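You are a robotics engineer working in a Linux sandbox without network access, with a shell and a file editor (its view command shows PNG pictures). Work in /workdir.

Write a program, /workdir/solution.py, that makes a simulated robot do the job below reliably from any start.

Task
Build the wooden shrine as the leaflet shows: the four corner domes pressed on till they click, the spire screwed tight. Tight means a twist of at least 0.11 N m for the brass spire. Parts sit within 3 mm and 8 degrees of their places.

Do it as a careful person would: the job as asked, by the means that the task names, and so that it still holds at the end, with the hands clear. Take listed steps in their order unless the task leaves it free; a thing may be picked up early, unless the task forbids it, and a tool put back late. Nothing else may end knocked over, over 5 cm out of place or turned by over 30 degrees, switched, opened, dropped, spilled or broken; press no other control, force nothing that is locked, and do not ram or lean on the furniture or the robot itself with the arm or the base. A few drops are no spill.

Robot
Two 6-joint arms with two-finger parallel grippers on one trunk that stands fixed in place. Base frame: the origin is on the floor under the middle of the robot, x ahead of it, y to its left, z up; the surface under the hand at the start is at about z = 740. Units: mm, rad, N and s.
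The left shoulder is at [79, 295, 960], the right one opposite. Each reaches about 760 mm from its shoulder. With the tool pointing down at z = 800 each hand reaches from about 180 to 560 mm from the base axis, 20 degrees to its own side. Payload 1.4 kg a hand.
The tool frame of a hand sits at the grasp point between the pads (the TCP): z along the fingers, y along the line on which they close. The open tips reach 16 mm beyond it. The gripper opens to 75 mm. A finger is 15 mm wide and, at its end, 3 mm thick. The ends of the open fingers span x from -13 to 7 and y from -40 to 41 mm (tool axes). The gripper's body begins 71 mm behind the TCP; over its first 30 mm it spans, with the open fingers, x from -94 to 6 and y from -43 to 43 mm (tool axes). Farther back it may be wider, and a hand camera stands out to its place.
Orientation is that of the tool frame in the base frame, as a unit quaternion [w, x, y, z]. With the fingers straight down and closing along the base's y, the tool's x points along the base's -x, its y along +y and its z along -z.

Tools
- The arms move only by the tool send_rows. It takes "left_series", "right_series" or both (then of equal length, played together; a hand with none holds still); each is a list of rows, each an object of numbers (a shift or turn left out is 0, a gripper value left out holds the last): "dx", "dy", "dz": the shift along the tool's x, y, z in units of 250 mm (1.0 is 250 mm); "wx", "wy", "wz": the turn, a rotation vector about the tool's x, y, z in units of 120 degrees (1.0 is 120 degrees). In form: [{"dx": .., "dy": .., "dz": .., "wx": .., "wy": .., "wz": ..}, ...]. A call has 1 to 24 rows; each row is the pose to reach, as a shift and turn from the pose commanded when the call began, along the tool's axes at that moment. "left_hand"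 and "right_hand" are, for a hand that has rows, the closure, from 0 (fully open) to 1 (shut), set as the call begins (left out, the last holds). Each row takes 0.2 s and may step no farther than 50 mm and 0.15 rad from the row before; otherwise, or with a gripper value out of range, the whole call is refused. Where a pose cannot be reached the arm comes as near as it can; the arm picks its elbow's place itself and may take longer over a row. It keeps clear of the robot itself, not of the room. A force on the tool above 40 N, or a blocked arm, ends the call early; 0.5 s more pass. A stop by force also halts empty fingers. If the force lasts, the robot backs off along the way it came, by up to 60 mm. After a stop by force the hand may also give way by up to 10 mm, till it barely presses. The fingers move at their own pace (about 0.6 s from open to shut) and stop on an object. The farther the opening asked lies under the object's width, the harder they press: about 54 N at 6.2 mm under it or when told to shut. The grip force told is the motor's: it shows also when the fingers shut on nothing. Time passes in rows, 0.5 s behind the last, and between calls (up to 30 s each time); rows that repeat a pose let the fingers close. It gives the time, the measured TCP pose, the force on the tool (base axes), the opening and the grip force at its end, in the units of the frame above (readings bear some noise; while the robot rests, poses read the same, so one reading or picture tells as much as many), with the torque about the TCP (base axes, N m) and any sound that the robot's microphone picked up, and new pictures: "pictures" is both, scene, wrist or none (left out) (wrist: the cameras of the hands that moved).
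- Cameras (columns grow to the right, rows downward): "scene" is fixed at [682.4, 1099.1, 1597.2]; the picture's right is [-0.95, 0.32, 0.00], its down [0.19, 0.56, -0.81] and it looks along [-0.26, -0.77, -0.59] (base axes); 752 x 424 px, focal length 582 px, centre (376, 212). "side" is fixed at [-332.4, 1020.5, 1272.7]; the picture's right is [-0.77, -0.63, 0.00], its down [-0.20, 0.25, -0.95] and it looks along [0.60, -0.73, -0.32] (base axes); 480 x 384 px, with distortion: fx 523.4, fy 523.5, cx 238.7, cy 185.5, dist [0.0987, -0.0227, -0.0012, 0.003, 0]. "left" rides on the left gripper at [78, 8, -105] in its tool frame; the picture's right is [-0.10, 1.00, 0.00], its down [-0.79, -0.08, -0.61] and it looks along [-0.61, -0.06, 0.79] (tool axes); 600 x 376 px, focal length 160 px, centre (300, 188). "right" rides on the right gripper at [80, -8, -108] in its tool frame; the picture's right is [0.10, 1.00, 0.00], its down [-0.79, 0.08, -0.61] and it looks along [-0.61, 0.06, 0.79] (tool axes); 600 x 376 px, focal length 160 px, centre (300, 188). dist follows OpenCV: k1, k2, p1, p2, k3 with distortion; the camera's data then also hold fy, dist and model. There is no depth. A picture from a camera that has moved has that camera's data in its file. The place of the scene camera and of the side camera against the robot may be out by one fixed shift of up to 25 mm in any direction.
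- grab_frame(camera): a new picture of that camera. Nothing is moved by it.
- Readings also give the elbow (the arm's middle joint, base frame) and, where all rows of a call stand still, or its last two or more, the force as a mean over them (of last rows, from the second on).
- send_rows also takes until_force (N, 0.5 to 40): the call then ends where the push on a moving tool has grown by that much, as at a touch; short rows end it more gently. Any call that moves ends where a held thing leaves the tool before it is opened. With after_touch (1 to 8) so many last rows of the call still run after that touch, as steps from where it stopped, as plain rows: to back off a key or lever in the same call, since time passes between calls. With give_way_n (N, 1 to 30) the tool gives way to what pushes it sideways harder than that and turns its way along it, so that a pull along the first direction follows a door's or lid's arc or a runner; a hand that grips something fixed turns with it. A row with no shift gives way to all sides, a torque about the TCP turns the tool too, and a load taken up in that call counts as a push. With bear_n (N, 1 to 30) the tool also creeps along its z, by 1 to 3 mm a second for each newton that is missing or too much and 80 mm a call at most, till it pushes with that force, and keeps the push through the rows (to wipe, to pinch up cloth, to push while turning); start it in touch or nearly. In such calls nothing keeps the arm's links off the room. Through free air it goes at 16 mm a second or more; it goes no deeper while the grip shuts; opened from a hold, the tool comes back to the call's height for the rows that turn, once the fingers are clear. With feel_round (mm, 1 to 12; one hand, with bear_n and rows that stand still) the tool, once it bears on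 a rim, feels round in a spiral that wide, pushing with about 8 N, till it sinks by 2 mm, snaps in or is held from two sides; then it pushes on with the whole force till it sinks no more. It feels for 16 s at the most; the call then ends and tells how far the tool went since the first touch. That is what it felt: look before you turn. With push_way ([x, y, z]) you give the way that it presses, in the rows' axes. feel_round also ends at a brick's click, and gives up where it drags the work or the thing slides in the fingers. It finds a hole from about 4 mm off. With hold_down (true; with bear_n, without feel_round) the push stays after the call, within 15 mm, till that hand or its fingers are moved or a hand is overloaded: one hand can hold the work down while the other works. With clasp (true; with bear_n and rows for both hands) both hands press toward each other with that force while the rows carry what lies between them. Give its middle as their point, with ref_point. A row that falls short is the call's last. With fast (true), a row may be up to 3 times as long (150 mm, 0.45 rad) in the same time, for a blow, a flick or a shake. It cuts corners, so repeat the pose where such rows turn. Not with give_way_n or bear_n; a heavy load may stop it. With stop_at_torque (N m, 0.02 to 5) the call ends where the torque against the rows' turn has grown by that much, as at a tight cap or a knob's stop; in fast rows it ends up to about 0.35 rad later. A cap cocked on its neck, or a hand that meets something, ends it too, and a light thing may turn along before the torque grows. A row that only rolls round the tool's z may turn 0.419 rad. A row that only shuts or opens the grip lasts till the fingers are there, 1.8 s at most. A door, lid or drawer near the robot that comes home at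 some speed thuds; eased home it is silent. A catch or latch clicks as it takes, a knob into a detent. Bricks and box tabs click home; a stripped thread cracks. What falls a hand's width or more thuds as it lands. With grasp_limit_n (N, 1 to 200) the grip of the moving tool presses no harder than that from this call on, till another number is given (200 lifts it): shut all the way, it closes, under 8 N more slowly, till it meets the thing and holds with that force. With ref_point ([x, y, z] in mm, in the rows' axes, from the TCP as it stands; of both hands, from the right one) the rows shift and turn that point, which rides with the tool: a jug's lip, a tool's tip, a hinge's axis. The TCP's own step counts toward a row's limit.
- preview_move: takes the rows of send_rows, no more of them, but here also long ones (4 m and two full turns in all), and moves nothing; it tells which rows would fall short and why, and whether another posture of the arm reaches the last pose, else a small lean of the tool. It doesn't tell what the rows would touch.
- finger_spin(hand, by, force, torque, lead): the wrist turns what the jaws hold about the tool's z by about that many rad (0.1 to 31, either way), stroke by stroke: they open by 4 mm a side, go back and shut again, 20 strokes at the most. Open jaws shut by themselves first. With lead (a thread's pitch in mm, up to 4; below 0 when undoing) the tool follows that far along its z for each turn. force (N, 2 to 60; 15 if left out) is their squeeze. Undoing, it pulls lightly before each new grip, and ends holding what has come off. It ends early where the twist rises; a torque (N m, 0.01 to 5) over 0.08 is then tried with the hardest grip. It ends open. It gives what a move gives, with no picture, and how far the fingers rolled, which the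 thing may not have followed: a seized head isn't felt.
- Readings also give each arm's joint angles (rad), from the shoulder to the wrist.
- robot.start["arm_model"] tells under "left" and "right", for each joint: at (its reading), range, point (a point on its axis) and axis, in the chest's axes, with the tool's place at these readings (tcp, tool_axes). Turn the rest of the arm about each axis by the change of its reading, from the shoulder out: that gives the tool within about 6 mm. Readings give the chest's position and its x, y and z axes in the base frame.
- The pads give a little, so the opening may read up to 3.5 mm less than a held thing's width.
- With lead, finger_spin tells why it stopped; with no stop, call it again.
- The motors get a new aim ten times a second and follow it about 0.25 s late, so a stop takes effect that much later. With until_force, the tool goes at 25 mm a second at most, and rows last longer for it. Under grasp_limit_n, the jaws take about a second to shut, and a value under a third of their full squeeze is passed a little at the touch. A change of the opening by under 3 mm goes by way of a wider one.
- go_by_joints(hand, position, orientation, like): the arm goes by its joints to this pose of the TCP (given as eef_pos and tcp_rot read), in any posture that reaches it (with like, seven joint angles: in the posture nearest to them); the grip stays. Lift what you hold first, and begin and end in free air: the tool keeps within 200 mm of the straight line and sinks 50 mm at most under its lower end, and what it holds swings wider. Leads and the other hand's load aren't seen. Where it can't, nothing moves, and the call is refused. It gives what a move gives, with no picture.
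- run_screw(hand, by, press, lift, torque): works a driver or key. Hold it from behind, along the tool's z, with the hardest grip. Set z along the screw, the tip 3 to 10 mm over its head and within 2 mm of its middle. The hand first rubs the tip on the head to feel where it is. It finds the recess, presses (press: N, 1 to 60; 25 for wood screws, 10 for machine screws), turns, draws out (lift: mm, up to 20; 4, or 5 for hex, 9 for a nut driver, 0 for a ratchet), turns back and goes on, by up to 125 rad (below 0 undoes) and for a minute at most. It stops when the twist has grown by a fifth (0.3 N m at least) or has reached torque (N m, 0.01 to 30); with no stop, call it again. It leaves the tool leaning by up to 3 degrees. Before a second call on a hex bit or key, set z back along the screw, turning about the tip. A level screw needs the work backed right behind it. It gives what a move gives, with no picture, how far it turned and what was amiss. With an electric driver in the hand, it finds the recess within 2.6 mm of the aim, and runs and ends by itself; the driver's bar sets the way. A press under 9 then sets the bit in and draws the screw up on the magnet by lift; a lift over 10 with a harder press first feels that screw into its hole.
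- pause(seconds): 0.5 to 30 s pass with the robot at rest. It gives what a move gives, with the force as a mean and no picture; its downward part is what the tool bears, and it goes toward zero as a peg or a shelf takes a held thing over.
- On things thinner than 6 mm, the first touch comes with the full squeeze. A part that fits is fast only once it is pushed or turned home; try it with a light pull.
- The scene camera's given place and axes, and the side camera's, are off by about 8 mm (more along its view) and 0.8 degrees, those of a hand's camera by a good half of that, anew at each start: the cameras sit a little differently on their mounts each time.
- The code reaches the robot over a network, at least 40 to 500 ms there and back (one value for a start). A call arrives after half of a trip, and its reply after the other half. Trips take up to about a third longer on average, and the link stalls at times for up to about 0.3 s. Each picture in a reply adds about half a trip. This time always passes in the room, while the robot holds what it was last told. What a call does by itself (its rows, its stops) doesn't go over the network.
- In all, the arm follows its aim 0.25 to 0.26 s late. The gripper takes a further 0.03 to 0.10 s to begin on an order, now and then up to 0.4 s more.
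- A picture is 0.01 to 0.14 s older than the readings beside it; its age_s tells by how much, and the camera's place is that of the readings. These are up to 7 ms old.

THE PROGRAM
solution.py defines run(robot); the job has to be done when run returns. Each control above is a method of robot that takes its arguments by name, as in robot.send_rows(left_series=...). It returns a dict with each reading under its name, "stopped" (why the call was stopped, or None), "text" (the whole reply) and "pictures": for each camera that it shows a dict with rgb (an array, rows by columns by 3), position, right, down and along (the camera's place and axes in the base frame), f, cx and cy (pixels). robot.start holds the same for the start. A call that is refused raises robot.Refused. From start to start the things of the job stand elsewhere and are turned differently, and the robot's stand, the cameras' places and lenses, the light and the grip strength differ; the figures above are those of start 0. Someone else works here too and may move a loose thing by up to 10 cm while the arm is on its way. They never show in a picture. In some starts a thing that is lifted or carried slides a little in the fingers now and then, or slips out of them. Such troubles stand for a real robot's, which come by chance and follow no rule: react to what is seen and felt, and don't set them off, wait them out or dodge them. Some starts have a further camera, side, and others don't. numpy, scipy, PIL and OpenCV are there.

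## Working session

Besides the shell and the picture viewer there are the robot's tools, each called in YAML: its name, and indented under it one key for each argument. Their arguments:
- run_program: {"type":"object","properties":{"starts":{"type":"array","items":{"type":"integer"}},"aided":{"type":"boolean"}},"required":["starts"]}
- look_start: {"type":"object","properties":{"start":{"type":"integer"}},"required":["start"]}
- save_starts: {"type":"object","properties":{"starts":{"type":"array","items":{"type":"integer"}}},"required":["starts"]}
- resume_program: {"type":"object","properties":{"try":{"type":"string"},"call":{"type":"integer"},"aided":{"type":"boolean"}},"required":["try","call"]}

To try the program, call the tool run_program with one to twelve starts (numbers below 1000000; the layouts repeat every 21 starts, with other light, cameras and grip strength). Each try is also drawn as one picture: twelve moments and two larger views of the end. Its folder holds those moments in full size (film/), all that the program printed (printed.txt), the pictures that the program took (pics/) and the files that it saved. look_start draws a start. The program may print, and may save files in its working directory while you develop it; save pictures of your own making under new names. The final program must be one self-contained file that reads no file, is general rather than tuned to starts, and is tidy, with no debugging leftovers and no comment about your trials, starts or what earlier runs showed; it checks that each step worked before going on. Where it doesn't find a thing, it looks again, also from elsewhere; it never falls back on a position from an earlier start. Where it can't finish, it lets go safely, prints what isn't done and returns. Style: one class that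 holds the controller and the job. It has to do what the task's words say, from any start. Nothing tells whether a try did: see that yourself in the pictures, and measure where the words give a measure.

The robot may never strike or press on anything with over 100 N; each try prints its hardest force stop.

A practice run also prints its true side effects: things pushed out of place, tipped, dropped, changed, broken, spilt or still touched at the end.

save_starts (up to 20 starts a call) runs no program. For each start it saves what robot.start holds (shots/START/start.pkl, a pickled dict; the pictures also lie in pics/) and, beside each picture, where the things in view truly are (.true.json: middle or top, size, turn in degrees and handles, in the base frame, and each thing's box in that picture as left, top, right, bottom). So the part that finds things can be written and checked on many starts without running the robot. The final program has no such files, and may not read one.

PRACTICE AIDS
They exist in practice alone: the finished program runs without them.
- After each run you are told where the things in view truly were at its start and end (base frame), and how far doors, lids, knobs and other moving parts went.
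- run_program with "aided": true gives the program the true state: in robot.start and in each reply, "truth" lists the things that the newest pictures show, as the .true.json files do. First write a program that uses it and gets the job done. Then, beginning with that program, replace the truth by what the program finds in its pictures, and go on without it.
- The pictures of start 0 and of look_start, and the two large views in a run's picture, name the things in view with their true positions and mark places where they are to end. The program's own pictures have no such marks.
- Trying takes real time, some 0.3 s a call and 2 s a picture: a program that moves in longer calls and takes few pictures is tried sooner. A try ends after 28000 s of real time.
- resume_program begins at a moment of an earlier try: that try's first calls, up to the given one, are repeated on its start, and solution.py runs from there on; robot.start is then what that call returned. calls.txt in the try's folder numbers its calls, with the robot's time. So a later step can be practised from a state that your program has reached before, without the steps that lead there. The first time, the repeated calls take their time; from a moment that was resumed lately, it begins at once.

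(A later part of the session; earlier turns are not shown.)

```bash
cd /workdir/dev; cat src/f_plan.py src/g_handle.py src/h_job.py
```

```text
    # Planning.

    def reach_costs(self, sort, places, rises):
        """How awkward each hold is for each arm with the part at each place; infinite where it is out of reach."""
        tools = places[:, None] @ sort.holds
        leans = np.arctan2(-tools[..., 2, 0], -tools[..., 2, 2])
        place, hold = np.nonzero((tools[..., 2, 2] < 0.1) & (moved(tools, (102, 0, -98))[..., 2] > TABLE))
        tools, costs = tools[place, hold], np.full((len(places), 2, len(sort.holds)), np.inf)
        stations = tools, pose(np.outer(rises, Z))[place] @ tools
        for number, arm in enumerate(self.arms if len(tools) else ()):
            room = np.min([joint_room(self.angles_for(arm, station)) for station in stations], 0)
            cost = sort.costs[hold] + 0.8 * (leans[place, hold] - 15 * DEG) ** 2 + (0.25 / room) ** 2
            costs[place, number, hold] = np.where(room > 0.06, cost, np.inf)
        return costs

    def add_crowding(self, costs, part, place, rise):
        """Adds to the costs at one place how near each hold brings the arm to other things."""
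        blocks = self.obstacles(part)
        for row, arm in zip(costs, self.arms):
            hold = np.nonzero(np.isfinite(row))[0]
            for lift, back in ((0, 0), (7, 0), (4, 25), (4, 50), (rise, 0)):
                if len(hold):
                    tools = pose(Z * lift) @ place @ part.kind.holds[hold] @ pose(-Z * back)
                    body = self.arm_blocks(arm, self.angles_for(arm, tools), part.kind.widths[hold] + JAW_ROOM)
                    gap = np.minimum(gaps(body[:, :6], blocks, 25) / 2, gaps(body[:, 6:10], blocks, 12.5))
                    row[hold] += np.where(gap > 0.8, (3 / gap) ** 2, np.inf)
                    hold = hold[gap > 0.8]

    def free_places(self, part, count):
        """Random poses in which the part could be set down flat and well clear of other things."""
        sort = part.kind
        spots = self.random.uniform([215, -1, 0], [520, 1, 0], (30 * count, 3))
        spots[:, 1] = spots[:, 1] * 120 + spots[:, 1] ** 3 * 360
        spots[:, 2] = self.floor(spots)
        rests = np.array(sort.rests)[self.random.integers(-2, len(sort.rests), len(spots)).clip(int(sort is PILLAR))]
        places = pose(spots, np.outer(self.random.uniform(-np.pi, np.pi, len(spots)), Z)) @ rests
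        body = moved(places, sort.blocks)
        beyond = self.beyond_board(body)
        good = ((beyond.max((1, 2)) < -6) | (beyond.min((1, 2)) > 8)) & self.on_table(body, 12).all((1, 2))
        blocks = self.obstacles(part)
        blocks = blocks[blocks[..., 2].max(1) > TABLE + BOARD_HEIGHT + 4]
        return places[good][gaps(body[good], blocks, 16) > 15][:count]

    def plan(self, part, target, rise):
        """The first leg of the best way to the target: arm, hold, where the part goes, and whether it is the last."""
        sort = part.kind
        places = np.concatenate([[self.place(part), target], self.free_places(part, 0 if sort in (*PLATES, PLINTH) else 200)])
        rises = np.r_[20, rise, np.full(len(places) - 2, 20)]
        for count in (2, len(places)):
            costs, checked = self.reach_costs(sort, places[:count], rises[:count]), set()
            costs += self.random.uniform(0, part.failures, costs.shape[1:])
            best = by_family(sort, costs).reshape(count, -1)
            legs = np.array([(row + best).min(1) + LEG_COST for row in best])
            while True:
                totals, before = dijkstra(legs, indices=1, return_predecessors=True)
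                way = [0]
                while before[way[-1]] >= 0:
                    way.append(before[way[-1]])
                if checked >= set(way):
                    break
                for stop in set(way) - checked:
                    self.add_crowding(costs[stop], part, places[stop], rises[stop])
                    best[stop] = by_family(sort, costs[stop]).ravel()
                    legs[stop] = legs[:, stop] = (best[stop] + best).min(1) + LEG_COST
                    checked.add(stop)
            if totals[0] < (2 * LEG_COST + 3 if count == 2 else np.inf):
                number, family = divmod((best[0] + best[way[1]]).argmin(), best.shape[1] // 2)
                take, give = (np.where(sort.families == family, costs[stop, number], np.inf).argmin() for stop in way[:2])
                return record(arm=self.arms[number], hold=sort.holds[take], width=sort.widths[take], last=len(way) == 2,
                              place=places[way[1]] @ sort.holds[give] @ inverse(sort.holds[take]), cost=totals[0])
        return None

    # Handling.

    def lose(self, part, why):
        for arm in self.arms:
            arm.held = None if arm.held is part else arm.held
        part.last_seen = (None, self.place(part)) if part.parent in self.arms else (part.parent, part.local)
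        part.parent = part.local = None
        raise RuntimeError(f'the {part.kind.name} {why}')

    def confirm(self, arm, part, needed=0.36):
        if (self.look(arm, part)[0] or 0) < needed * (0.5 if part.kind in PLATES else 1):
            self.lose(part, 'is not where it was')

    def check_grip(self, arm):
        if arm.opening < 0.6 * arm.width - 1.5:
            self.lose(arm.held, 'is not in the fingers')

    def take(self, part, leg):
        arm = leg.arm
        self.travel(arm, self.place(part) @ leg.hold @ STANDOFF, leg.width + JAW_ROOM)
        self.confirm(arm, part)
        self.steer(arm, self.place(part) @ leg.hold @ pose(-(14 if part is self.plinth else 7) * Z), within=3, tries=2)
        self.confirm(arm, part, 0.2)
        self.steer(arm, self.place(part) @ leg.hold, tries=4)
        self.grip(arm, 0)
        offset = twist(pose(-PAD) @ inverse(self.tool(arm)) @ self.place(part) @ leg.hold @ pose(PAD)) * [1, 0, 1, 0, 1, 0]
        self.assume(part, arm, pose(PAD + offset[:3], offset[3:]) @ pose(-PAD) @ inverse(leg.hold), 0)
        rock = 2 if part.kind.symmetry == ROUND else 0.5
        self.doubt(part, spread_about(inverse(part.local) @ pose(PAD), (1, 0.4, 1), (rock, 1 + rock / 2, rock)))
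        arm.held, arm.width = part, leg.width
        self.check_grip(arm)

    def lift(self, arm, height):
        self.steer(arm, self.within_reach(arm, pose(height * Z) @ self.tool(arm)), within=4, tries=2)
        self.check_grip(arm)
        self.look(arm, arm.held)

    def stir(self, arm, step, tool):
        """Lowers the held part. Where it stalls it is circled, leaning into its socket. Tells if it has sunk home."""
        point, up = arm.held.local[:3, 3], self.place(step.base)[:3, 2]
        lean = 0 if step.kind is ROOF else -2.5 if step.kind in (*TIERS, DOME, SPIRE) else 2.5
        sight = unit(moved(tool, point) - moved(tool, EYE)) * [1, 1, 0]
        centre, phase, half = np.zeros(3), self.random.uniform(0, 2 * np.pi), 0

        def miss():
            return moved(self.tool(arm), point) - moved(tool, point)

        self.glide(arm, pose(up * (step.depth - 4)) @ tool, point, 0.3, 3)
        while half < 7:
            height = miss() @ up
            inside = height < step.depth - 3
            if inside:
                self.glide(arm, pose(up * max(height - 14, -1)) @ tool, point, 1, 4)
                if miss() @ up < 3:
                    return True
                if miss() @ up < height - 3:
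                    continue
            angles = (half + np.arange(1, 8)[:, None] / 7) * np.pi
            ways = (X * np.cos(angles + phase) + Y * np.sin(angles + phase)) * ramp(angles, 0, 1.2)
            shifts = (ways + 0.5 * np.outer(ways @ sight, sight)) * (1.5 if inside else 2 + angles / 6)
            spins = np.cross(Z, ways) * (1 if inside else lean) + Z * np.sin(2.3 * angles)
            foot = moved(tool, point)
            offsets = pose(foot + centre + shifts + up * min(miss() @ up - 1, step.depth), spins * DEG) @ pose(-foot)
            self.guide(arm, offsets @ tool, point, 4 if step.kind is DOME else 2 + inside * half / 2)
            centre -= 0.4 * (miss() - 0.6 * shifts[-1]) * [1, 1, 0]
            half += 1
        return miss() @ up < max(3, step.depth - 12)

    def let_go(self, arm, base):
        """Eases off, opens the fingers and draws back."""
        part = arm.held
        self.glide(arm, self.tool(arm), force=0.5 + ROOF_WEIGHT * (part is self.roof))
        place = self.place(part)
        self.assume(part, base, inverse(self.place(base)) @ place, level_spread(part.kind.shape, place, 2, 3))
        arm.held = None
        self.grip(arm, arm.width + JAW_ROOM)
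        self.draw_back(arm)

    def draw_back(self, arm):
        self.glide(arm, self.within_reach(arm, pose(4 * Z) @ self.tool(arm) @ STANDOFF), pace=9)

    def set_down(self, arm, place):
        part = arm.held
        self.travel(arm, pose(22 * Z) @ place @ inverse(part.local))
        self.look(arm, part)
        self.check_grip(arm)
        tool, point = place @ inverse(part.local), moved(part.local, part.kind.shape.middle)
        self.steer(arm, pose(7 * Z) @ tool, point, 2)
        self.glide(arm, pose(-2 * Z) @ tool, point, 1, 3)
        self.let_go(arm, None)
        self.register(part, self.resting(part.kind, part.local))
        self.confirm(arm, part)

    def misfit(self, part, step):
        """How far a part is from a step's place: sideways, upward, and by angle. Also the place itself."""
        local = inverse(self.place(step.base)) @ self.place(part)
        goals = step.goal @ about(Z, np.arange(step.kind.symmetry) * 2 * np.pi / step.kind.symmetry)
        goal = max(goals, key=lambda goal: (goal * local)[:3, :3].sum())
        shift = moved(local, step.kind.shape.middle) - moved(goal, step.kind.shape.middle)
        angle = twist(inverse(goal) @ local)[3:5 if step.kind.symmetry == ROUND else 6]
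        return record(aside=norm(shift[:2]), above=shift[2], angle=norm(angle) / DEG, goal=goal)

    def insert(self, arm, step, goal):
        """Lines the held part up over its place by sight, works it in and lets go."""
        part = arm.held

        def tool(height):
            return self.place(step.base) @ pose(Z * height) @ goal @ inverse(part.local)

        self.travel(arm, tool(step.rise + 10))
        for _ in range(3):
            for number, height in enumerate((step.rise - 4, step.depth + 5, step.depth + 5, None)):
                self.look(arm, part, step.base)
                self.check_grip(arm)
                miss = self.place(part)[:3, 3] - (tool(step.depth + 5) @ part.local)[:3, 3]
                if number and norm(miss * [1, 1, 0.25]) < 1.5 + number:
                    break
                if height is None:
                    raise RuntimeError(f'the {part.kind.name} cannot be lined up')
                self.steer(arm, tool(height), part.local[:3, 3], 2, 2)
            self.sounds.clear()
            if self.stir(arm, step, tool(0)):
                break
            self.doubt(part, self.leeway(part) * 0.15 ** 2)
            self.lift(arm, step.rise + 3 - self.misfit(part, step).above)
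        else:
            raise RuntimeError(f'the {part.kind.name} does not go in')
        for force in (5, 9, 14) if part.kind is DOME else ():
            if not self.sounds:
                self.glide(arm, tool(-1), part.local[:3, 3], force)
        self.look(arm, part, step.base)
        self.let_go(arm, step.base)
        self.assume(part, step.base, self.misfit(part, step).goal, spread_about(np.eye(4), 0.7, 1))
        self.confirm(arm, part)

    def plan_strokes(self, part):
        """The arm, the hold and the range of turns about the spire's axis that suit best."""
        place = self.place(part)
        costs = self.reach_costs(SPIRE, place[None], [5])[0]
        self.add_crowding(costs, part, place, 5)
        costs = costs.reshape(2, ROUND, -1)
        worst = np.maximum.accumulate([np.roll(costs, count, 1) for count in range(11)])[1:]
        worst += 9 / np.arange(1, 11)[:, None, None, None]
        count, number, hold = np.unravel_index(worst.argmin(), (10, 2, len(SPIRE.holds)))
        if np.isinf(worst.min()):
            raise RuntimeError('the spire cannot be turned')
        return self.arms[number], SPIRE.holds[hold], (count + 1) * 15 * DEG

    def screw(self, step):
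        part = step.part
        arm, hold, stroke = self.plan_strokes(part)
        turns = np.linspace(0, -stroke, int(np.ceil(stroke / 0.4)) + 1)

        def tool(turn):
            return self.place(part) @ about(Z, turn) @ hold

        def rotate(start, end):
            lead = pose(0.5 * (moved(arm.aim, PAD) - moved(arm.reading, PAD)))
            way = np.linspace(start, end, int(abs(end - start) / 0.09) + 2)[1:]
            self.send(arm, [lead @ self.readings_for(arm, tool(turn)) for turn in way])
            return arm.torque[2]

        self.travel(arm, tool(0) @ STANDOFF, 44)
        self.confirm(arm, part)
        for number in range(int(27 / stroke)):
            self.steer(arm, tool(0), within=1.2)
            self.grip(arm, 0)
            torques = np.array([rotate(*pair) for pair in zip(turns, turns[1:])])
            self.say('stroke', number, arm.opening, torques * 100, self.place(self.roof))
            self.grip(arm, 44)
            rotate(-stroke, 0)
            self.look(arm, part, self.roof)
            if torques.max() > 0.45:
                break
        self.draw_back(arm)

    # The job.

    def is_home(self, part, step):
        miss = self.misfit(part, step)
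        return miss.aside < 2.8 and abs(miss.above) < 2.5 and miss.angle < 7

    def strain(self):
        """How awkward it is to bring the tall parts from their racks to the back of the plinth."""
        total = 0
        for part, step in zip(self.parts, self.steps):
            if step.kind in (SCREEN, PILLAR) and part.local is not None:
                places = np.array([self.place(part), self.place(self.plinth) @ step.goal])
                costs = self.reach_costs(part.kind, places, [20, step.rise + 25])
                total += min(by_family(part.kind, costs).sum(0).min(), 8)
        return total

    def draw_near(self):
        """Slides the plinth a little way if its back is hard to reach."""
        start, blocks = self.plinth.local, self.obstacles(self.plinth)
        blocks = blocks[blocks[..., 2].max(1) > TABLE + BOARD_HEIGHT + 4]
        options = [(self.strain() - 3, start)]
        for angle, way, yaw in product(np.arange(90, 271, 22.5) * DEG, (25, 42), (0, -12, 12)):
            place = pose(way * (X * np.cos(angle) + Y * np.sin(angle))) @ start @ about(Z, yaw * DEG)
            body = moved(place, PLINTH.blocks)
            if gaps(body[None], blocks, 20)[0] > 12 and self.beyond_board(body).max() < 0:
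                self.plinth.local = place
                options.append((self.strain() + abs(yaw) / 20, place))
        self.plinth.local = start
        place = min(options, key=lambda option: option[0])[1]
        leg = place is not start and self.plan(self.plinth, place, 0)
        if leg:
            self.take(self.plinth, leg)
            self.steer(leg.arm, place @ inverse(start) @ self.tool(leg.arm), within=4)
            leg.arm.trim = np.zeros(6)
            self.let_go(leg.arm, None)
            self.register(self.plinth, self.plinth.local, [self.snap(leg.arm)])

    def choose(self, step):
        """The free part of the step's kind that is nearest to its place. A missing one is searched for."""
        used = [other.part for other in self.steps if other.done]
        free = [part for part in self.parts if part.kind is step.kind and part not in used]
        if all(part.local is None for part in free):
            self.search(free[:1])
        free = [part for part in free if part.local is not None]
        if not free:
            raise RuntimeError(f'the {step.kind.name} is nowhere to be seen')
        return min(free, key=lambda part: norm(self.place(part)[:3, 3] - (self.place(step.base) @ step.goal)[:3, 3]))

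    def do_step(self, step):
        """Brings a part to the step's place, in as many legs as it takes."""
        holding = any(arm.held for arm in self.arms)
        part = step.part = step.part if holding else self.choose(step)
        for _ in range(5):
            if not holding:
                if self.is_home(part, step):
                    break
                step.leg = self.plan(part, self.place(step.base) @ step.goal, step.rise)
                if step.leg is None:
                    raise RuntimeError(f'the {part.kind.name} is out of reach')
                step.leg.goal = inverse(self.place(step.base)) @ step.leg.place
                self.take(part, step.leg)
                self.lift(step.leg.arm, 24)
            holding = False
            if step.leg.last:
                self.insert(step.leg.arm, step, step.leg.goal)
                break
            self.set_down(step.leg.arm, step.leg.place)
        if not self.is_home(part, step):
            raise RuntimeError(f'the {part.kind.name} does not sit right')
        self.assume(part, step.base, self.misfit(part, step).goal, spread_about(np.eye(4), 0.4, 0.3))
        if step.kind is SPIRE:
            self.screw(step)
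        step.done = True

    def recover(self):
        """Frees the empty hands after a setback and looks for what has gone missing."""
        for arm in self.arms:
            if arm.held:
                self.grip(arm, 0)
                self.check_grip(arm)
            elif arm.opening < 70:
                self.grip(arm, arm.opening + JAW_ROOM)
                self.draw_back(arm)
        self.search([part for part in self.parts if part.last_seen is not None])

    def persist(self, step):
        for attempt in range(8):
            try:
                if attempt:
                    self.recover()
                return self.do_step(step)
            except RuntimeError as setback:
                print(f'Setback: {setback}.')
                if step.part:
                    step.part.failures += 0.5
        raise RuntimeError(f'the {step.kind.name} could not be fitted')
```

```bash
cd /workdir/dev; cat src/e_find.py; cat runner.py; cat dbg.py; cat build.py; cat ed.py
```

```text
    # Finding things.

    def floor(self, point):
        return TABLE + BOARD_HEIGHT * (self.board.local is None or self.beyond_board(point) < 0)

    def resting(self, sort, place):
        """The flat way of lying or standing that is nearest to a pose."""
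        rest = max((rest @ about(Z, step * 15 * DEG) for rest in sort.rests
                    for step in range(0, ROUND, 1 if sort.symmetry == ROUND else 6 if sort.symmetry == 4 else 12)),
                   key=lambda rest: rest[2, :3] @ place[2, :3])
        middle = moved(place, sort.shape.middle)
        level = pose(middle, np.cross(place[:3, :3] @ rest[2, :3], Z)) @ pose(-middle) @ place
        return pose(Z * (self.floor(middle) - moved(level, sort.blocks)[..., 2].min())) @ level

    def on_edge(self, sort, place):
        beyond = self.beyond_board(moved(place, sort.shape.points))
        return beyond.min() < 3 and beyond.max() > -3

    def identify(self, views, sort, point, reach, spreads, skip=None):
        """Tries all ways in which a part can rest near a point, and gives the best fit. Odd ways count for less."""
        guesses = []
        for rest in sort.rests:
            period = 360 // sort.symmetry if abs(rest[2, 2]) > 0.9 else 360
            yaws = range(-18, 19, 6) if sort in (STOCKED_RACKS, LEAFLET) else range(0, period, 15)
            trials = [sweep(views[:3], sort.shape, pose(point, Z * yaw * DEG) @ rest, reach, skip) for yaw in yaws]
            if sort.symmetry == ROUND:
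                trials = [trial for i, trial in enumerate(trials) if trials[i - 1][0] <= trial[0] >= (trials * 2)[i + 1][0]]
            guesses += sorted(trials, key=lambda trial: -trial[0])[:6 if sort in (PLINTH, ROOF) else 2]
        best = record(score=0, size=0)
        for _, place in sorted(guesses, key=lambda guess: -guess[0])[:6]:
            for number, (shift, spin) in enumerate(spreads):
                found = fit(views, sort.shape, place, level_spread(sort.shape, place, shift, spin), skip)
                found.score -= 0.06 * number + 0.2 * (sort in TIERS and place[2, 2] < 0)
                found.score, found.views = found.score * found.size / (found.size + 15), views
                best = max(best, found, key=lambda each: each.score)
        if best.score and len(views) > 1:
            spread = level_spread(sort.shape, best.place, 1.5, 0.4)
            singles = [fit([view], sort.shape, best.place, spread, skip) for view in views]
            best.score = (best.score + 2 * sum(one.score * one.size for one in singles) / (best.size + 15)) / 3
        return best

    def views_of(self, point, views, skip=None):
        """The views that show a point clearly, the nearest first."""
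        good = []
        for view in views:
            offset = point - self.refresh(view).camera[:3, 3]
            pixel = project(view, offset @ view.camera[:3, :3])
            if (np.abs(pixel - view.centre) < view.centre - 12).all():
                bodies = [pair for index, pair in view.bodies.items() if index != skip]
                if cast(bodies, view.camera[:3, 3], unit(offset)[None])[0][0] > norm(offset) - 10:
                    good.append((norm(offset), view))
        return [view for _, view in sorted(good, key=lambda pair: pair[0])]

    def table_area(self):
        spots = moved(self.board.local, [(x, y, 0) for x, y in product(*TABLE_REACH.T)])[:, :2]
        return np.array([spots.min(0), spots.max(0)])

    def register(self, thing, place, views=()):
        """Takes a thing into the filter where it was found. Away from the board's edge, it will lie flat."""
        flat = self.resting(thing.kind, place)
        loose = thing is not self.board and (self.on_edge(thing.kind, place) or place[2, :3] @ flat[2, :3] < 0.98)
        place, shift, tilt = (place, 1.5, 1.5) if loose else (place if thing is self.board else flat, 0.3, 0.15)
        self.assume(thing, None, place, level_spread(thing.kind.shape, place, (4, 4, shift), (tilt, tilt, 3)))
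        for view in views:
            self.track(view, thing)

    def sight_plinth(self, arm):
        """Searches till one picture shows the plinth whole and beyond doubt."""
        area = np.array([[200, -650], [800, 550]])
        points = [np.array([x, y, TABLE + 40]) for x, y in product((450, 330), (-60, 120, -240))] * 2
        lead = None if self.plinth.local is None else self.middle(self.plinth)
        for number, point in enumerate(points):
            point, lead = point if lead is None else lead, None
            way = (-0.4, 0.25 * arm.side, 1) + self.random.normal(0, 0.2 * bool(number), 3)
            self.face(point, 330, way, self.plinth, arm, 0.4 * (-1) ** number)
            view = self.snap(arm)
            spots = stains([view], [DARK], TABLE + 40, 150, area, self.plinth.index)[:3]
            for spot, nearer in product(sorted(spots, key=lambda spot: norm(spot - point)), (0, 0.08, -0.08)):
                foot = spot - 31 * Z + nearer * (view.camera[:3, 3] - spot)
                found = self.identify([view], PLINTH, foot, 45, [((8, 8, 12), (3, 3, 6))], self.plinth.index)
                if found.score > 0.78 - 0.01 * number and found.size > 450:
                    return view, found.place
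                lead = spot if found.score > 0.6 else lead
        raise RuntimeError('the plinth was not found')

    def calibrate(self, arm):
        """Shows the plinth to an arm's camera in several postures."""
        view, place = self.sight_plinth(arm)
        if self.plinth.local is None:
            level = self.resting(PLINTH, place)
            self.assume(self.plinth, None, level, level_spread(PLINTH.shape, level, (60, 60, 3), (1.5, 1.5, 10)))
        self.track(view, self.plinth, place)
        for x, y, roll in ((-0.7, 0.3, 0), (-0.4, 0.6, 0.9), (-0.1, 0.1, 1.4), (-0.5, -0.2, -0.7), (-0.2, 0.3, -1.4)):
            self.face(self.middle(self.plinth), 300, (x, y * arm.side, 1), self.plinth, arm, roll * arm.side)
            view = self.snap(arm)
            guess = sweep([view], PLINTH.shape, self.plinth.local, 30, self.plinth.index)[1]
            self.track(view, self.plinth, guess, 0.75)
            self.views.append(view)

    def find_big(self, thing, sort, points, reach, spreads, enough):
        best = record(score=enough, place=None)
        for point in points:
            views = self.views_of(point + 25 * Z, self.views, thing.index)[:4]
            best = max(best, self.identify(views, sort, point, reach, spreads, thing.index), key=lambda each: each.score)
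            if best.score > enough + 0.15:
                break
        if best.place is None:
            raise RuntimeError(f'the {sort.name} was not found')
        return best

    def find_board(self):
        beside = np.array([490, self.middle(self.plinth)[1] - 260, TABLE])
        for x, way in ((-80, (-0.3, 0.4, 1)), (0, (-0.8, 0, 1)), (60, (-0.5, -0.3, 1))):
            self.inspect(beside + x * X, 330, way)
        points = beside + np.outer([0, 110, -110], Y)
        found = self.find_big(self.board, STOCKED_RACKS, points, 80, [((6, 6, 5), (1.5, 1.5, 3))], 0.35)
        middle = moved(found.place, BOARD.shape.middle)
        place = pose((*middle[:2], TABLE), twist(found.place)[3:] * Z) @ BOARD.rests[0]
        for part, step in zip(self.parts, STEPS):
            if step[4]:
                self.assume(part, self.board, pose(step[4]), spread_about(np.eye(4), 0.5, 1.5))
        self.register(self.board, place, found.views)

    def find_slab(self, thing, materials, height):
        spots = stains([self.refresh(view) for view in self.views], materials, TABLE + height, 140, self.table_area(),
                       thing.index)[:3]
        points = [np.r_[spot[:2], self.floor(spot)] for spot in spots]
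        found = self.find_big(thing, thing.kind, points, 40, [((6, 6, 0.5), (0.3, 0.3, 6)), ((6, 6, 4), (3, 3, 6))], 0.4)
        self.register(thing, found.place, found.views)

    def find_leaflet(self):
        points = moved(self.board.local, [(290, -40, 0), (290, 60, 0), (290, -140, 0)])
        found = self.find_big(self.leaflet, LEAFLET, points, 70, [((8, 8, 1), (0.5, 1, 3))], 0.25)
        self.assume(self.leaflet, None, found.place, np.eye(6))

    def scan_table(self):
        for number, y in enumerate(range(-440, 441, 220)):
            for x in (-110, 150)[::(-1) ** number]:
                point = moved(self.board.local, (x, y, 0)) + self.random.normal(0, (15, 15, 0))
                self.inspect(point, 280, (-0.15 if x < 0 else -0.3, -0.2 * (-1) ** number, 1))

    def close_views(self, spot):
        """Near pictures of a spot from two sides. Those that are lacking are taken."""
        near = [view for view in self.views_of(spot, self.views) if norm(view.camera[:3, 3] - spot) < 215]
        inward = unit((self.arms[int(spot[1] < 0)].shoulder[:3, 3] - spot) * (1, 1, 0))
        for side in (1, -1):
            way = unit(Z + 0.6 * inward + 0.7 * side * np.cross(Z, inward))
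            if not any(unit(view.camera[:3, 3] - spot) @ way > 0.9 for view in near):
                self.inspect(spot, 160, way)
        return self.views_of(spot, self.views)[:4]

    def find_small(self, materials, size):
        """Looks closely at unexplained patches of these materials till the missing parts are matched to them."""
        missing = [part for part in self.parts if part.local is None and part.kind.material in materials]
        if not missing:
            return
        spreads = [((4, 4, 1), (0.5, 0.5, 8)), ((4, 4, 5), (9, 9, 8))]
        views = [self.refresh(view) for view in self.views]
        sightings = []
        for spot in stains(views, materials, TABLE + 20, size, self.table_area())[:2 * len(missing) + 2]:
            sure = [where for found, where, _ in sightings if found.score > 0.66]
            if len({tuple(where) for where in sure}) >= len(missing):
                break
            views, point = self.close_views(spot), np.r_[spot[:2], self.floor(spot)]
            for sort in {part.kind.name: part.kind for part in missing}.values():
                sightings.append((self.identify(views, sort, point, size / 2, spreads), spot, sort))
        for found, _, sort in sorted(sightings, key=lambda sighting: -sighting[0].score):
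            part = next((part for part in missing if part.kind is sort and part.local is None), None)
            if part and found.score > 0.5:
                middle = moved(found.place, sort.shape.middle)
                if all(norm(self.middle(other) - middle) > 16 for other in self.known()):
                    self.register(part, found.place, found.views)

    def find_parts(self):
        if self.roof.local is None:
            self.find_slab(self.roof, [LIGHT, DARK], 21)
        self.unknown_height = 45
        for materials, size in (([DARK, RED], 45), ([LIGHT], 60), ([BRASS], 25)):
            self.find_small(materials, size)

    def revisit(self, part):
        """Looks from two sides at the place where a part was lost, in case it is still there."""
        parent, local = part.last_seen
        body, place = part.kind.shape, self.place(parent) @ local
        self.unknown_height = max(self.unknown_height, moved(place, body.points)[:, 2].max() - TABLE)
        for side in (0.7, -0.7):
            self.inspect(moved(place, body.middle), 240, (-0.6, side, 1))
        if np.mean([fit([view], body, self.place(parent) @ local, spread_about(np.eye(4), 1.2, 1.5)).score
                    for view in self.views[-2:]]) > 0.55:
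            self.assume(part, parent, local, spread_about(np.eye(4), 1, 1.5))

    def search(self, wanted):
        """Looks for missing parts, first where they were last seen and then all over the table."""
        try:
            lost = [part for part in wanted if part.last_seen is not None]
            for everywhere in [False] * bool(lost) + [True] * 2:
                if all(part.local is not None for part in wanted):
                    break
                self.unknown_height, self.views = 100, []
                if everywhere:
                    self.scan_table()
                for part in [] if everywhere else lost:
                    self.revisit(part)
                self.find_parts()
        finally:
            self.unknown_height = 0
            for part in wanted:
                part.last_seen = None

    def survey(self):
        for arm in self.arms:
            self.calibrate(arm)
        self.find_board()
        self.find_leaflet()
        self.find_slab(self.plinth, [DARK], 43)
        self.search(self.parts)
import sys; sys.path.insert(0,'/workdir/dev')
from dbg import go
def run(robot):go(robot,cap=200)
import os;os.environ['OPENBLAS_NUM_THREADS']='1'
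import sys,time,pickle,io,traceback
import shrine
from shrine import *
from rec import *
Record=SimpleNamespace
cv2.setNumThreads(1)
np.set_printoptions(precision=1,suppress=True,linewidth=190)
KINDS={k:v for k,v in vars(shrine).items() if isinstance(v,Record) and hasattr(v,'holds')}
KINDS.update({f'T{i}':t for i,t in enumerate(TIERS)})
CONST={**KINDS,**{k+'.s':v.shape for k,v in KINDS.items()}}
IDS={id(v):k for k,v in CONST.items()}
class P(pickle.Pickler):
    def persistent_id(s,o):return IDS.get(id(o))
class U(pickle.Unpickler):
    def persistent_load(s,k):return CONST[k]
def pdesc(T):return f"{T[:3,3]} y{np.degrees(np.arctan2(T[1,0],T[0,0])):.0f} t{np.degrees(np.arccos(np.clip(T[2,2],-1,1))):.1f}"
def short(a):
    if isinstance(a,Record):
        if hasattr(a,'score'):return f"<{a.score:.2f} {a.size:.0f} {pdesc(a.place) if getattr(a,'place',None) is not None else ''}{' loose'*getattr(a,'loose',0)}>"
        if hasattr(a,'hold'):return f"<{a.arm.name} w{a.width:.0f} c{a.cost:.1f} last={a.last} {pdesc(a.place)} lean{np.degrees(np.arccos(-(a.place@a.hold)[2,2])):.0f}>"
        if hasattr(a,'aside'):return f'aside {a.aside:.1f} above {a.above:.1f} angle {a.angle:.1f}'
        if hasattr(a,'place'):return pdesc(a.place)
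        if hasattr(a,'rgb'):return f"v{a.n}"
        return getattr(a,'name',None) or a.kind.name+str((a.index-120)//6-3 if hasattr(a,'index') else '')
    if isinstance(a,np.ndarray):return pdesc(a) if a.shape==(4,4) else str(a)
    if isinstance(a,(list,tuple)):return '['+' '.join(map(short,a))+']'
    if isinstance(a,float):return f'{a:.2f}'
    return str(a)
class Debug(ShrineBuilder):
    def __init__(s,robot,out='out.txt',save=True):
        s.out=open(out,'w') if isinstance(out,str) else out;s.save=save;s.base=0;s.depth=0;s.notes=[]
        s.vf=open('views.pkl','wb') if save else None
        super().__init__(robot)
    def say(s,*a):print(s.robot.n+s.base,*[short(x) for x in a],file=s.out,flush=True)
    def state(s,views=False):
        d={k:v for k,v in vars(s).items() if k not in('robot','out','vf','save','base')}
        if not views:d['views']=[]
        return d
    def checkpoint(s,tag):
        s.say('==',tag,f'cpu {time.process_time():.0f} clock',s.robot.last['clock'])
        if s.save:P(open(f'cp{s.robot.n+s.base}.pkl','wb')).dump(s.state())
    def restore(s,run,n):
        vars(s).update(U(open(f'/workdir/runs/{run}/cp{n}.pkl','rb')).load());s.base=n
    def snap(s,arm):
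        s.flush_view();v=super().snap(arm);v.n=s.robot.n+s.base;s.__class__.cur=v;return v
    cur=None
    def flush_view(s):
        v=s.cur;s.__class__.cur=None
        if v is not None and s.vf:
            cam=s.camera(v.arm,v.angles)[0]
            P(s.vf).dump(dict(n=v.n,i=v.n-s.base,arm=v.arm.name,camera=cam,tool=s.chain(v.arm,v.angles)[0],hand=v.hand,ground=v.arm.ground,bodies={t.index:(t.kind.shape,s.place(t)) for t in s.known()}));s.vf.flush()
    def send(s,*a,**k):
        s.flush_view();n=len(s.sounds)
        try:return super().send(*a,**k)
        finally:
            if s.sounds[n:]:s.say(*s.sounds[n:])
    def track(s,view,thing,*a,**k):
        rel=lambda:inverse(s.camera(view.arm,view.angles)[0])@s.place(thing)@pose(thing.kind.shape.middle)
        s.refresh(view);A=rel();r=super().track(view,thing,*a,**k);d=twist(inverse(A)@rel())
        t=f"{thing.kind.name[:4]}:{r or 0:.2f}/{norm(d[:3]):.1f}/{norm(d[3:])/DEG:.1f}"
        if s.depth:s.notes.append(t)
        else:s.say('track',view,t)
        return r
    def stir(s,arm,step,tool):
        s.ref=tool
        try:r=super().stir(arm,step,tool)
        finally:del s.ref
        s.say('stir',step.kind.name,r,*s.path);s.path.clear();return r
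    path=[]
    def guide(s,arm,tools,point,force):
        r=super().guide(arm,tools,point,force)
        if hasattr(s,'ref'):s.path.append('~'*(len(tools)==7)+'%.1f,%.1f,%.1f'%tuple(moved(s.tool(arm),point)-moved(s.ref,point)))
        return r
    def misfit(s,*a):
        r=super().misfit(*a)
        if r.aside<30 and short(r)!=getattr(s,'lm',0):s.lm=short(r);s.say(r)
        return r
    def look(s,arm,*t):
        s.depth=1;s.notes=[]
        try:return super().look(arm,*t)
        finally:s.depth=0;s.say('look',arm.name[0],*s.notes)
def spy(name,args=()):
    def f(s,*a,**k):
        try:r=getattr(ShrineBuilder,name)(s,*a,**k)
        except RuntimeError as e:s.say(name,'RAISED',str(e)[:150]);raise
        s.say(name,*[a[i] for i in args if i<len(a)],'->',r);return r
    if hasattr(ShrineBuilder,name):setattr(Debug,name,f)
for n,a in dict(identify=(0,1,2),register=(0,1),plan=(0,),take=(0,),do_step=(),recover=(),follow=(1,),plan_strokes=()).items():spy(n,a)
shrine.print=lambda *a:None
def go(robot,resume=None,upto=20,cap=260,skip=(),total=2300):
    b=Debug(Recorder(robot));b.robot.limit=520
    try:
        if resume:b.restore(*resume)
        else:b.survey()
        if not any(s.done for s in b.steps):b.robot.limit+=60;b.checkpoint('surveyed');upto and b.draw_near()
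        for i,st in enumerate(b.steps[:upto]):
            if not st.done and i not in skip:
                b.robot.limit=min(total,b.robot.last['clock']+cap+200*(st.kind is SPIRE))
                b.checkpoint(f'step {i} {st.kind.name}')
                try:b.persist(st)
                except RuntimeError as e:
                    if any(a.held for a in b.arms) or st.kind in(PILLAR,ROOF,*TIERS):raise
                    b.say('SKIP',e)
    except (RuntimeError,TimeoutError) as e:print(e);b.say('FAIL',e)
    except Exception:b.say(traceback.format_exc());print(traceback.format_exc()[-300:])
    b.flush_view();b.checkpoint('end')
    print(sum(s.done for s in b.steps),round(time.process_time()))
import glob,sys
src=''.join(open(f).read() for f in sorted(glob.glob('/workdir/dev/src/*.py')))
open('/workdir/dev/shrine.py','w').write(src)
if len(sys.argv)>1:open('/workdir/solution.py','w').write(src)
import glob
def rep(old,new,files=None,all=False):
    hits=[p for p in (files or sorted(glob.glob('/workdir/dev/src/*.py'))) if old in open(p).read()]
    n=sum(open(p).read().count(old) for p in hits)
    if n!=1 and not(all and n):print('!! MATCHES',n,repr(old[:80]));return
    for p in hits:s=open(p).read();open(p,'w').write(s.replace(old,new))
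def fn(text):
    """replace whole functions/methods by name; '# after X' first line inserts a new one"""
    import re
    for blk in re.split(r'\n@@\n',text.strip('\n')):
        after=None
        if blk.startswith('# after '):after,blk=blk.split('\n',1);after=after[8:]
        delete=blk.startswith('# delete ')
        name=blk[9:].strip() if delete else after or re.search(r'def (\w+)',blk).group(1)
        for p in sorted(glob.glob('/workdir/dev/src/*.py')):
            L=open(p).read().split('\n')
            I=[i for i,l in enumerate(L) if re.match(rf'(    )?def {name}\(',l)]
            if I:
                i=I[0];ind=len(L[i])-len(L[i].lstrip());j=i+1
                while j<len(L) and(not L[j].strip() or len(L[j])-len(L[j].lstrip())>ind):j+=1
                while not L[j-1].strip():j-=1
                if L[i-1].strip()=='@staticmethod':i-=1
                gap=['']*(1 if ind else 2)
                if delete:L[i-len(gap):j]=[]
                elif after:L[j:j]=gap+blk.split('\n')
                else:L[i:j]=blk.split('\n')
                open(p,'w').write('\n'.join(L));break
        else:print('!! NO FUNCTION',name)
```

```bash
cd /workdir/dev; cat t2.py; echo -----; cat fe.py; echo -----; cat fk.py; ls; ls /workdir
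```

```text
from sv import *
b=rebuild(sys.argv[1],None,9999);b.out=io.StringIO();start=b.plinth.local;print(pdesc(start),pdesc(b.board.local),pdesc(b.leaflet.local))
save=[(p.parent,p.local) for p in b.parts]
def rehearse(place):
    b.plinth.local=place;o={}
    for p,(a,l) in zip(b.parts,save):p.parent,p.local=a,(l if a is not None else None)
    for p,st in zip(b.parts,b.steps):
        T=b.place(st.base)@st.goal
        places=np.array([T]+([b.place(p)] if p.local is not None else []));rises=[st.rise,20][:len(places)]
        c=b.reach_costs(p.kind,places,rises)
        if p.local is None:c[:,:,(T@p.kind.holds)[:,2,2]>-.72]=np.inf
        if p.kind.symmetry<ROUND:
            for k in range(len(places)):b.add_crowding(c[k],p,places[k],rises[k])
        o[p.kind.name[:3]]=max(o.get(p.kind.name[:3],0),by_family(p.kind,c).sum(0).min())
        p.parent,p.local=st.base,st.goal
    return o
for dx,dy,yaw in eval(sys.argv[2]):
    t=time.time();o=rehearse(pose((dx,dy,0))@start@about(Z,yaw*DEG));print(dx,dy,yaw,*[f'{k}:{v:.0f}' for k,v in o.items() if v>2.5],f'{time.time()-t:.1f}s')
-----
"""fe.py RUNS: offline feasibility of all steps from the survey's checkpoint"""
from sv import *
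class Stop(Exception):pass
for r in sys.argv[1:]:
    b=rebuild(r,None,9999);b.out=io.StringIO();o=[];t=time.time()
    if any(s.done for s in b.steps):continue
    for st,S in zip(b.steps,STEPS):st.goal=S[2]
    def take(p,leg):o.append(f'DRAG{(leg.place-p.local)[:2,3]}{twist(inverse(p.local)@leg.place)[5]/DEG:.0f}:{leg.cost:.0f}');p.local=leg.place;raise Stop
    b.take=take;s0=b.strain()
    try:b.draw_near()
    except Stop:pass
    o.append(f'strain {s0:.0f}>{b.strain():.0f}')
    b.search=lambda *a:None
    for st in b.steps:
        try:p=st.part=b.choose(st)
        except RuntimeError:o.append(st.kind.name[:2]+':MISSING');continue
        leg=b.plan(p,b.place(st.base)@st.goal,st.rise)
        if not leg or leg.cost>9.5:o.append(st.kind.name[:3]+(f':{leg.cost:.0f}{"+"*(not leg.last)}' if leg else ':X')+(f'({pdesc(b.place(p))})' if not leg or leg.cost>19 else ''))
        b.assume(p,st.base,st.goal,np.eye(6));st.done=True
    print(r,f'{time.time()-t:.0f}s',*o)
-----
"""fk.py RUNS: the whole job on an ideal robot without pictures"""
from sv import *
class Fake:
    class Refused(Exception):pass
    def __init__(s,b):
        s.b=b;s.n=0;s.last={'clock':0};s.P={a.name:a.aim for a in b.arms};s.Q={a.name:a.angles for a in b.arms};s.S={a.name:a.shoulder for a in b.arms};s.O={a.name:a.opening for a in b.arms}
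    def send_rows(s,**k):
        s.n+=1;r=dict(stopped=None,text='heard: snap',clock=s.last['clock'])
        for n in s.P:
            if n+'_series' in k:
                T=[np.eye(4)]+[pose(*(np.array([w[c] for c in ROW_KEYS])*ROW_UNITS).reshape(2,3)) for w in k[n+'_series']]
                for A,B in zip(T,T[1:]):
                    d=twist(inverse(A)@B)
                    if norm(d[:3])>50 or norm(d[3:])>.15:raise s.Refused(str(d))
                for q in joint_angles(inverse(s.S[n])@s.P[n]@np.array(T)):s.Q[n]=np.clip(s.Q[n],q-TRAIL,q+TRAIL)
                s.P[n]=s.P[n]@T[-1];r['clock']+=.6+.2*len(T)
                if n+'_hand' in k:s.O[n]=75*(1-k[n+'_hand']) or s.w
            R=s.S[n]@link_frames(s.Q[n])[-1];r.update({n+'_eef_pos':R[:3,3],n+'_tcp_rot':np.roll(Rotation.from_matrix(R[:3,:3]).as_quat(),1),n+'_opening':s.O[n],n+'_torque':[0,0,0]})
        s.last=r;return r
def fake(r,cp=None):
    b=rebuild(r,cp,9999);b.out=io.StringIO() if 'v' not in sys.argv else sys.stdout;b.robot=Fake(b);b.o=o=[]
    for st,S in zip(b.steps,STEPS):st.goal=S[2];st.depth=S[3]
    b.look=lambda arm,*t:[.9]*len(t);b.search=lambda *a:None;b.snap=lambda arm:None;b.track=lambda *a:.9
    def take(p,leg):
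        b.robot.w=leg.width
        if leg.cost>9.5 or p is b.plinth:o.append(f'{p.kind.name[:3]}:{leg.cost:.0f}{"+"*(not leg.last)}')
        ShrineBuilder.take(b,p,leg)
    b.take=take;shrine.print=lambda m:o[-1:]==[m[9:]] or o.append(m[9:])
    return b
if __name__=='__main__':
  for r in sys.argv[1:]:
    if r=='v':continue
    b=fake(r);t=time.time();b.draw_near()
    for st in b.steps:
        try:b.persist(st)
        except RuntimeError:
            for a in b.arms:a.held=None
            if st.part and st.part.local is not None:b.o.append(pdesc(b.place(st.part)));b.assume(st.part,st.base,st.goal,np.eye(6));st.done=True
    print(r,f"{time.time()-t:.0f}s clock {b.robot.last['clock']:.0f}",*b.o)
X0.pkl
__pycache__
an1.py
an2.py
at.py
boot.py
build.py
cal1.py
cal2.pkl
cal2.py
cal3.py
cal4.py
cal5.py
cal6.py
cal_007_start0.pkl
cal_007_start1.pkl
cal_007_start12.pkl
ck.py
col.py
db.py
dbg.py
dims.py
e1.py
ed.py
er.py
exp.py
fe.py
fin.py
fk.py
fr.py
geo.py
gfit.py
hand.py
held.py
kfit.py
kin.py
leaf.py
lg.py
maps.py
mv.py
o1
o2
pics0.pkl
pics1.pkl
pics2.pkl
probe.py
rec.py
room.py
runner.py
short.pkl
show.py
shrine.py
side.py
sm.py
src
sv.py
t1.py
t2.py
t3.py
t4.py
t5.py
tm.py
tmp.py
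tr.py
dev
lst.py
lst2.py
mont.py
pics
runs
shots
solution.py
start0
tri.py
v
```

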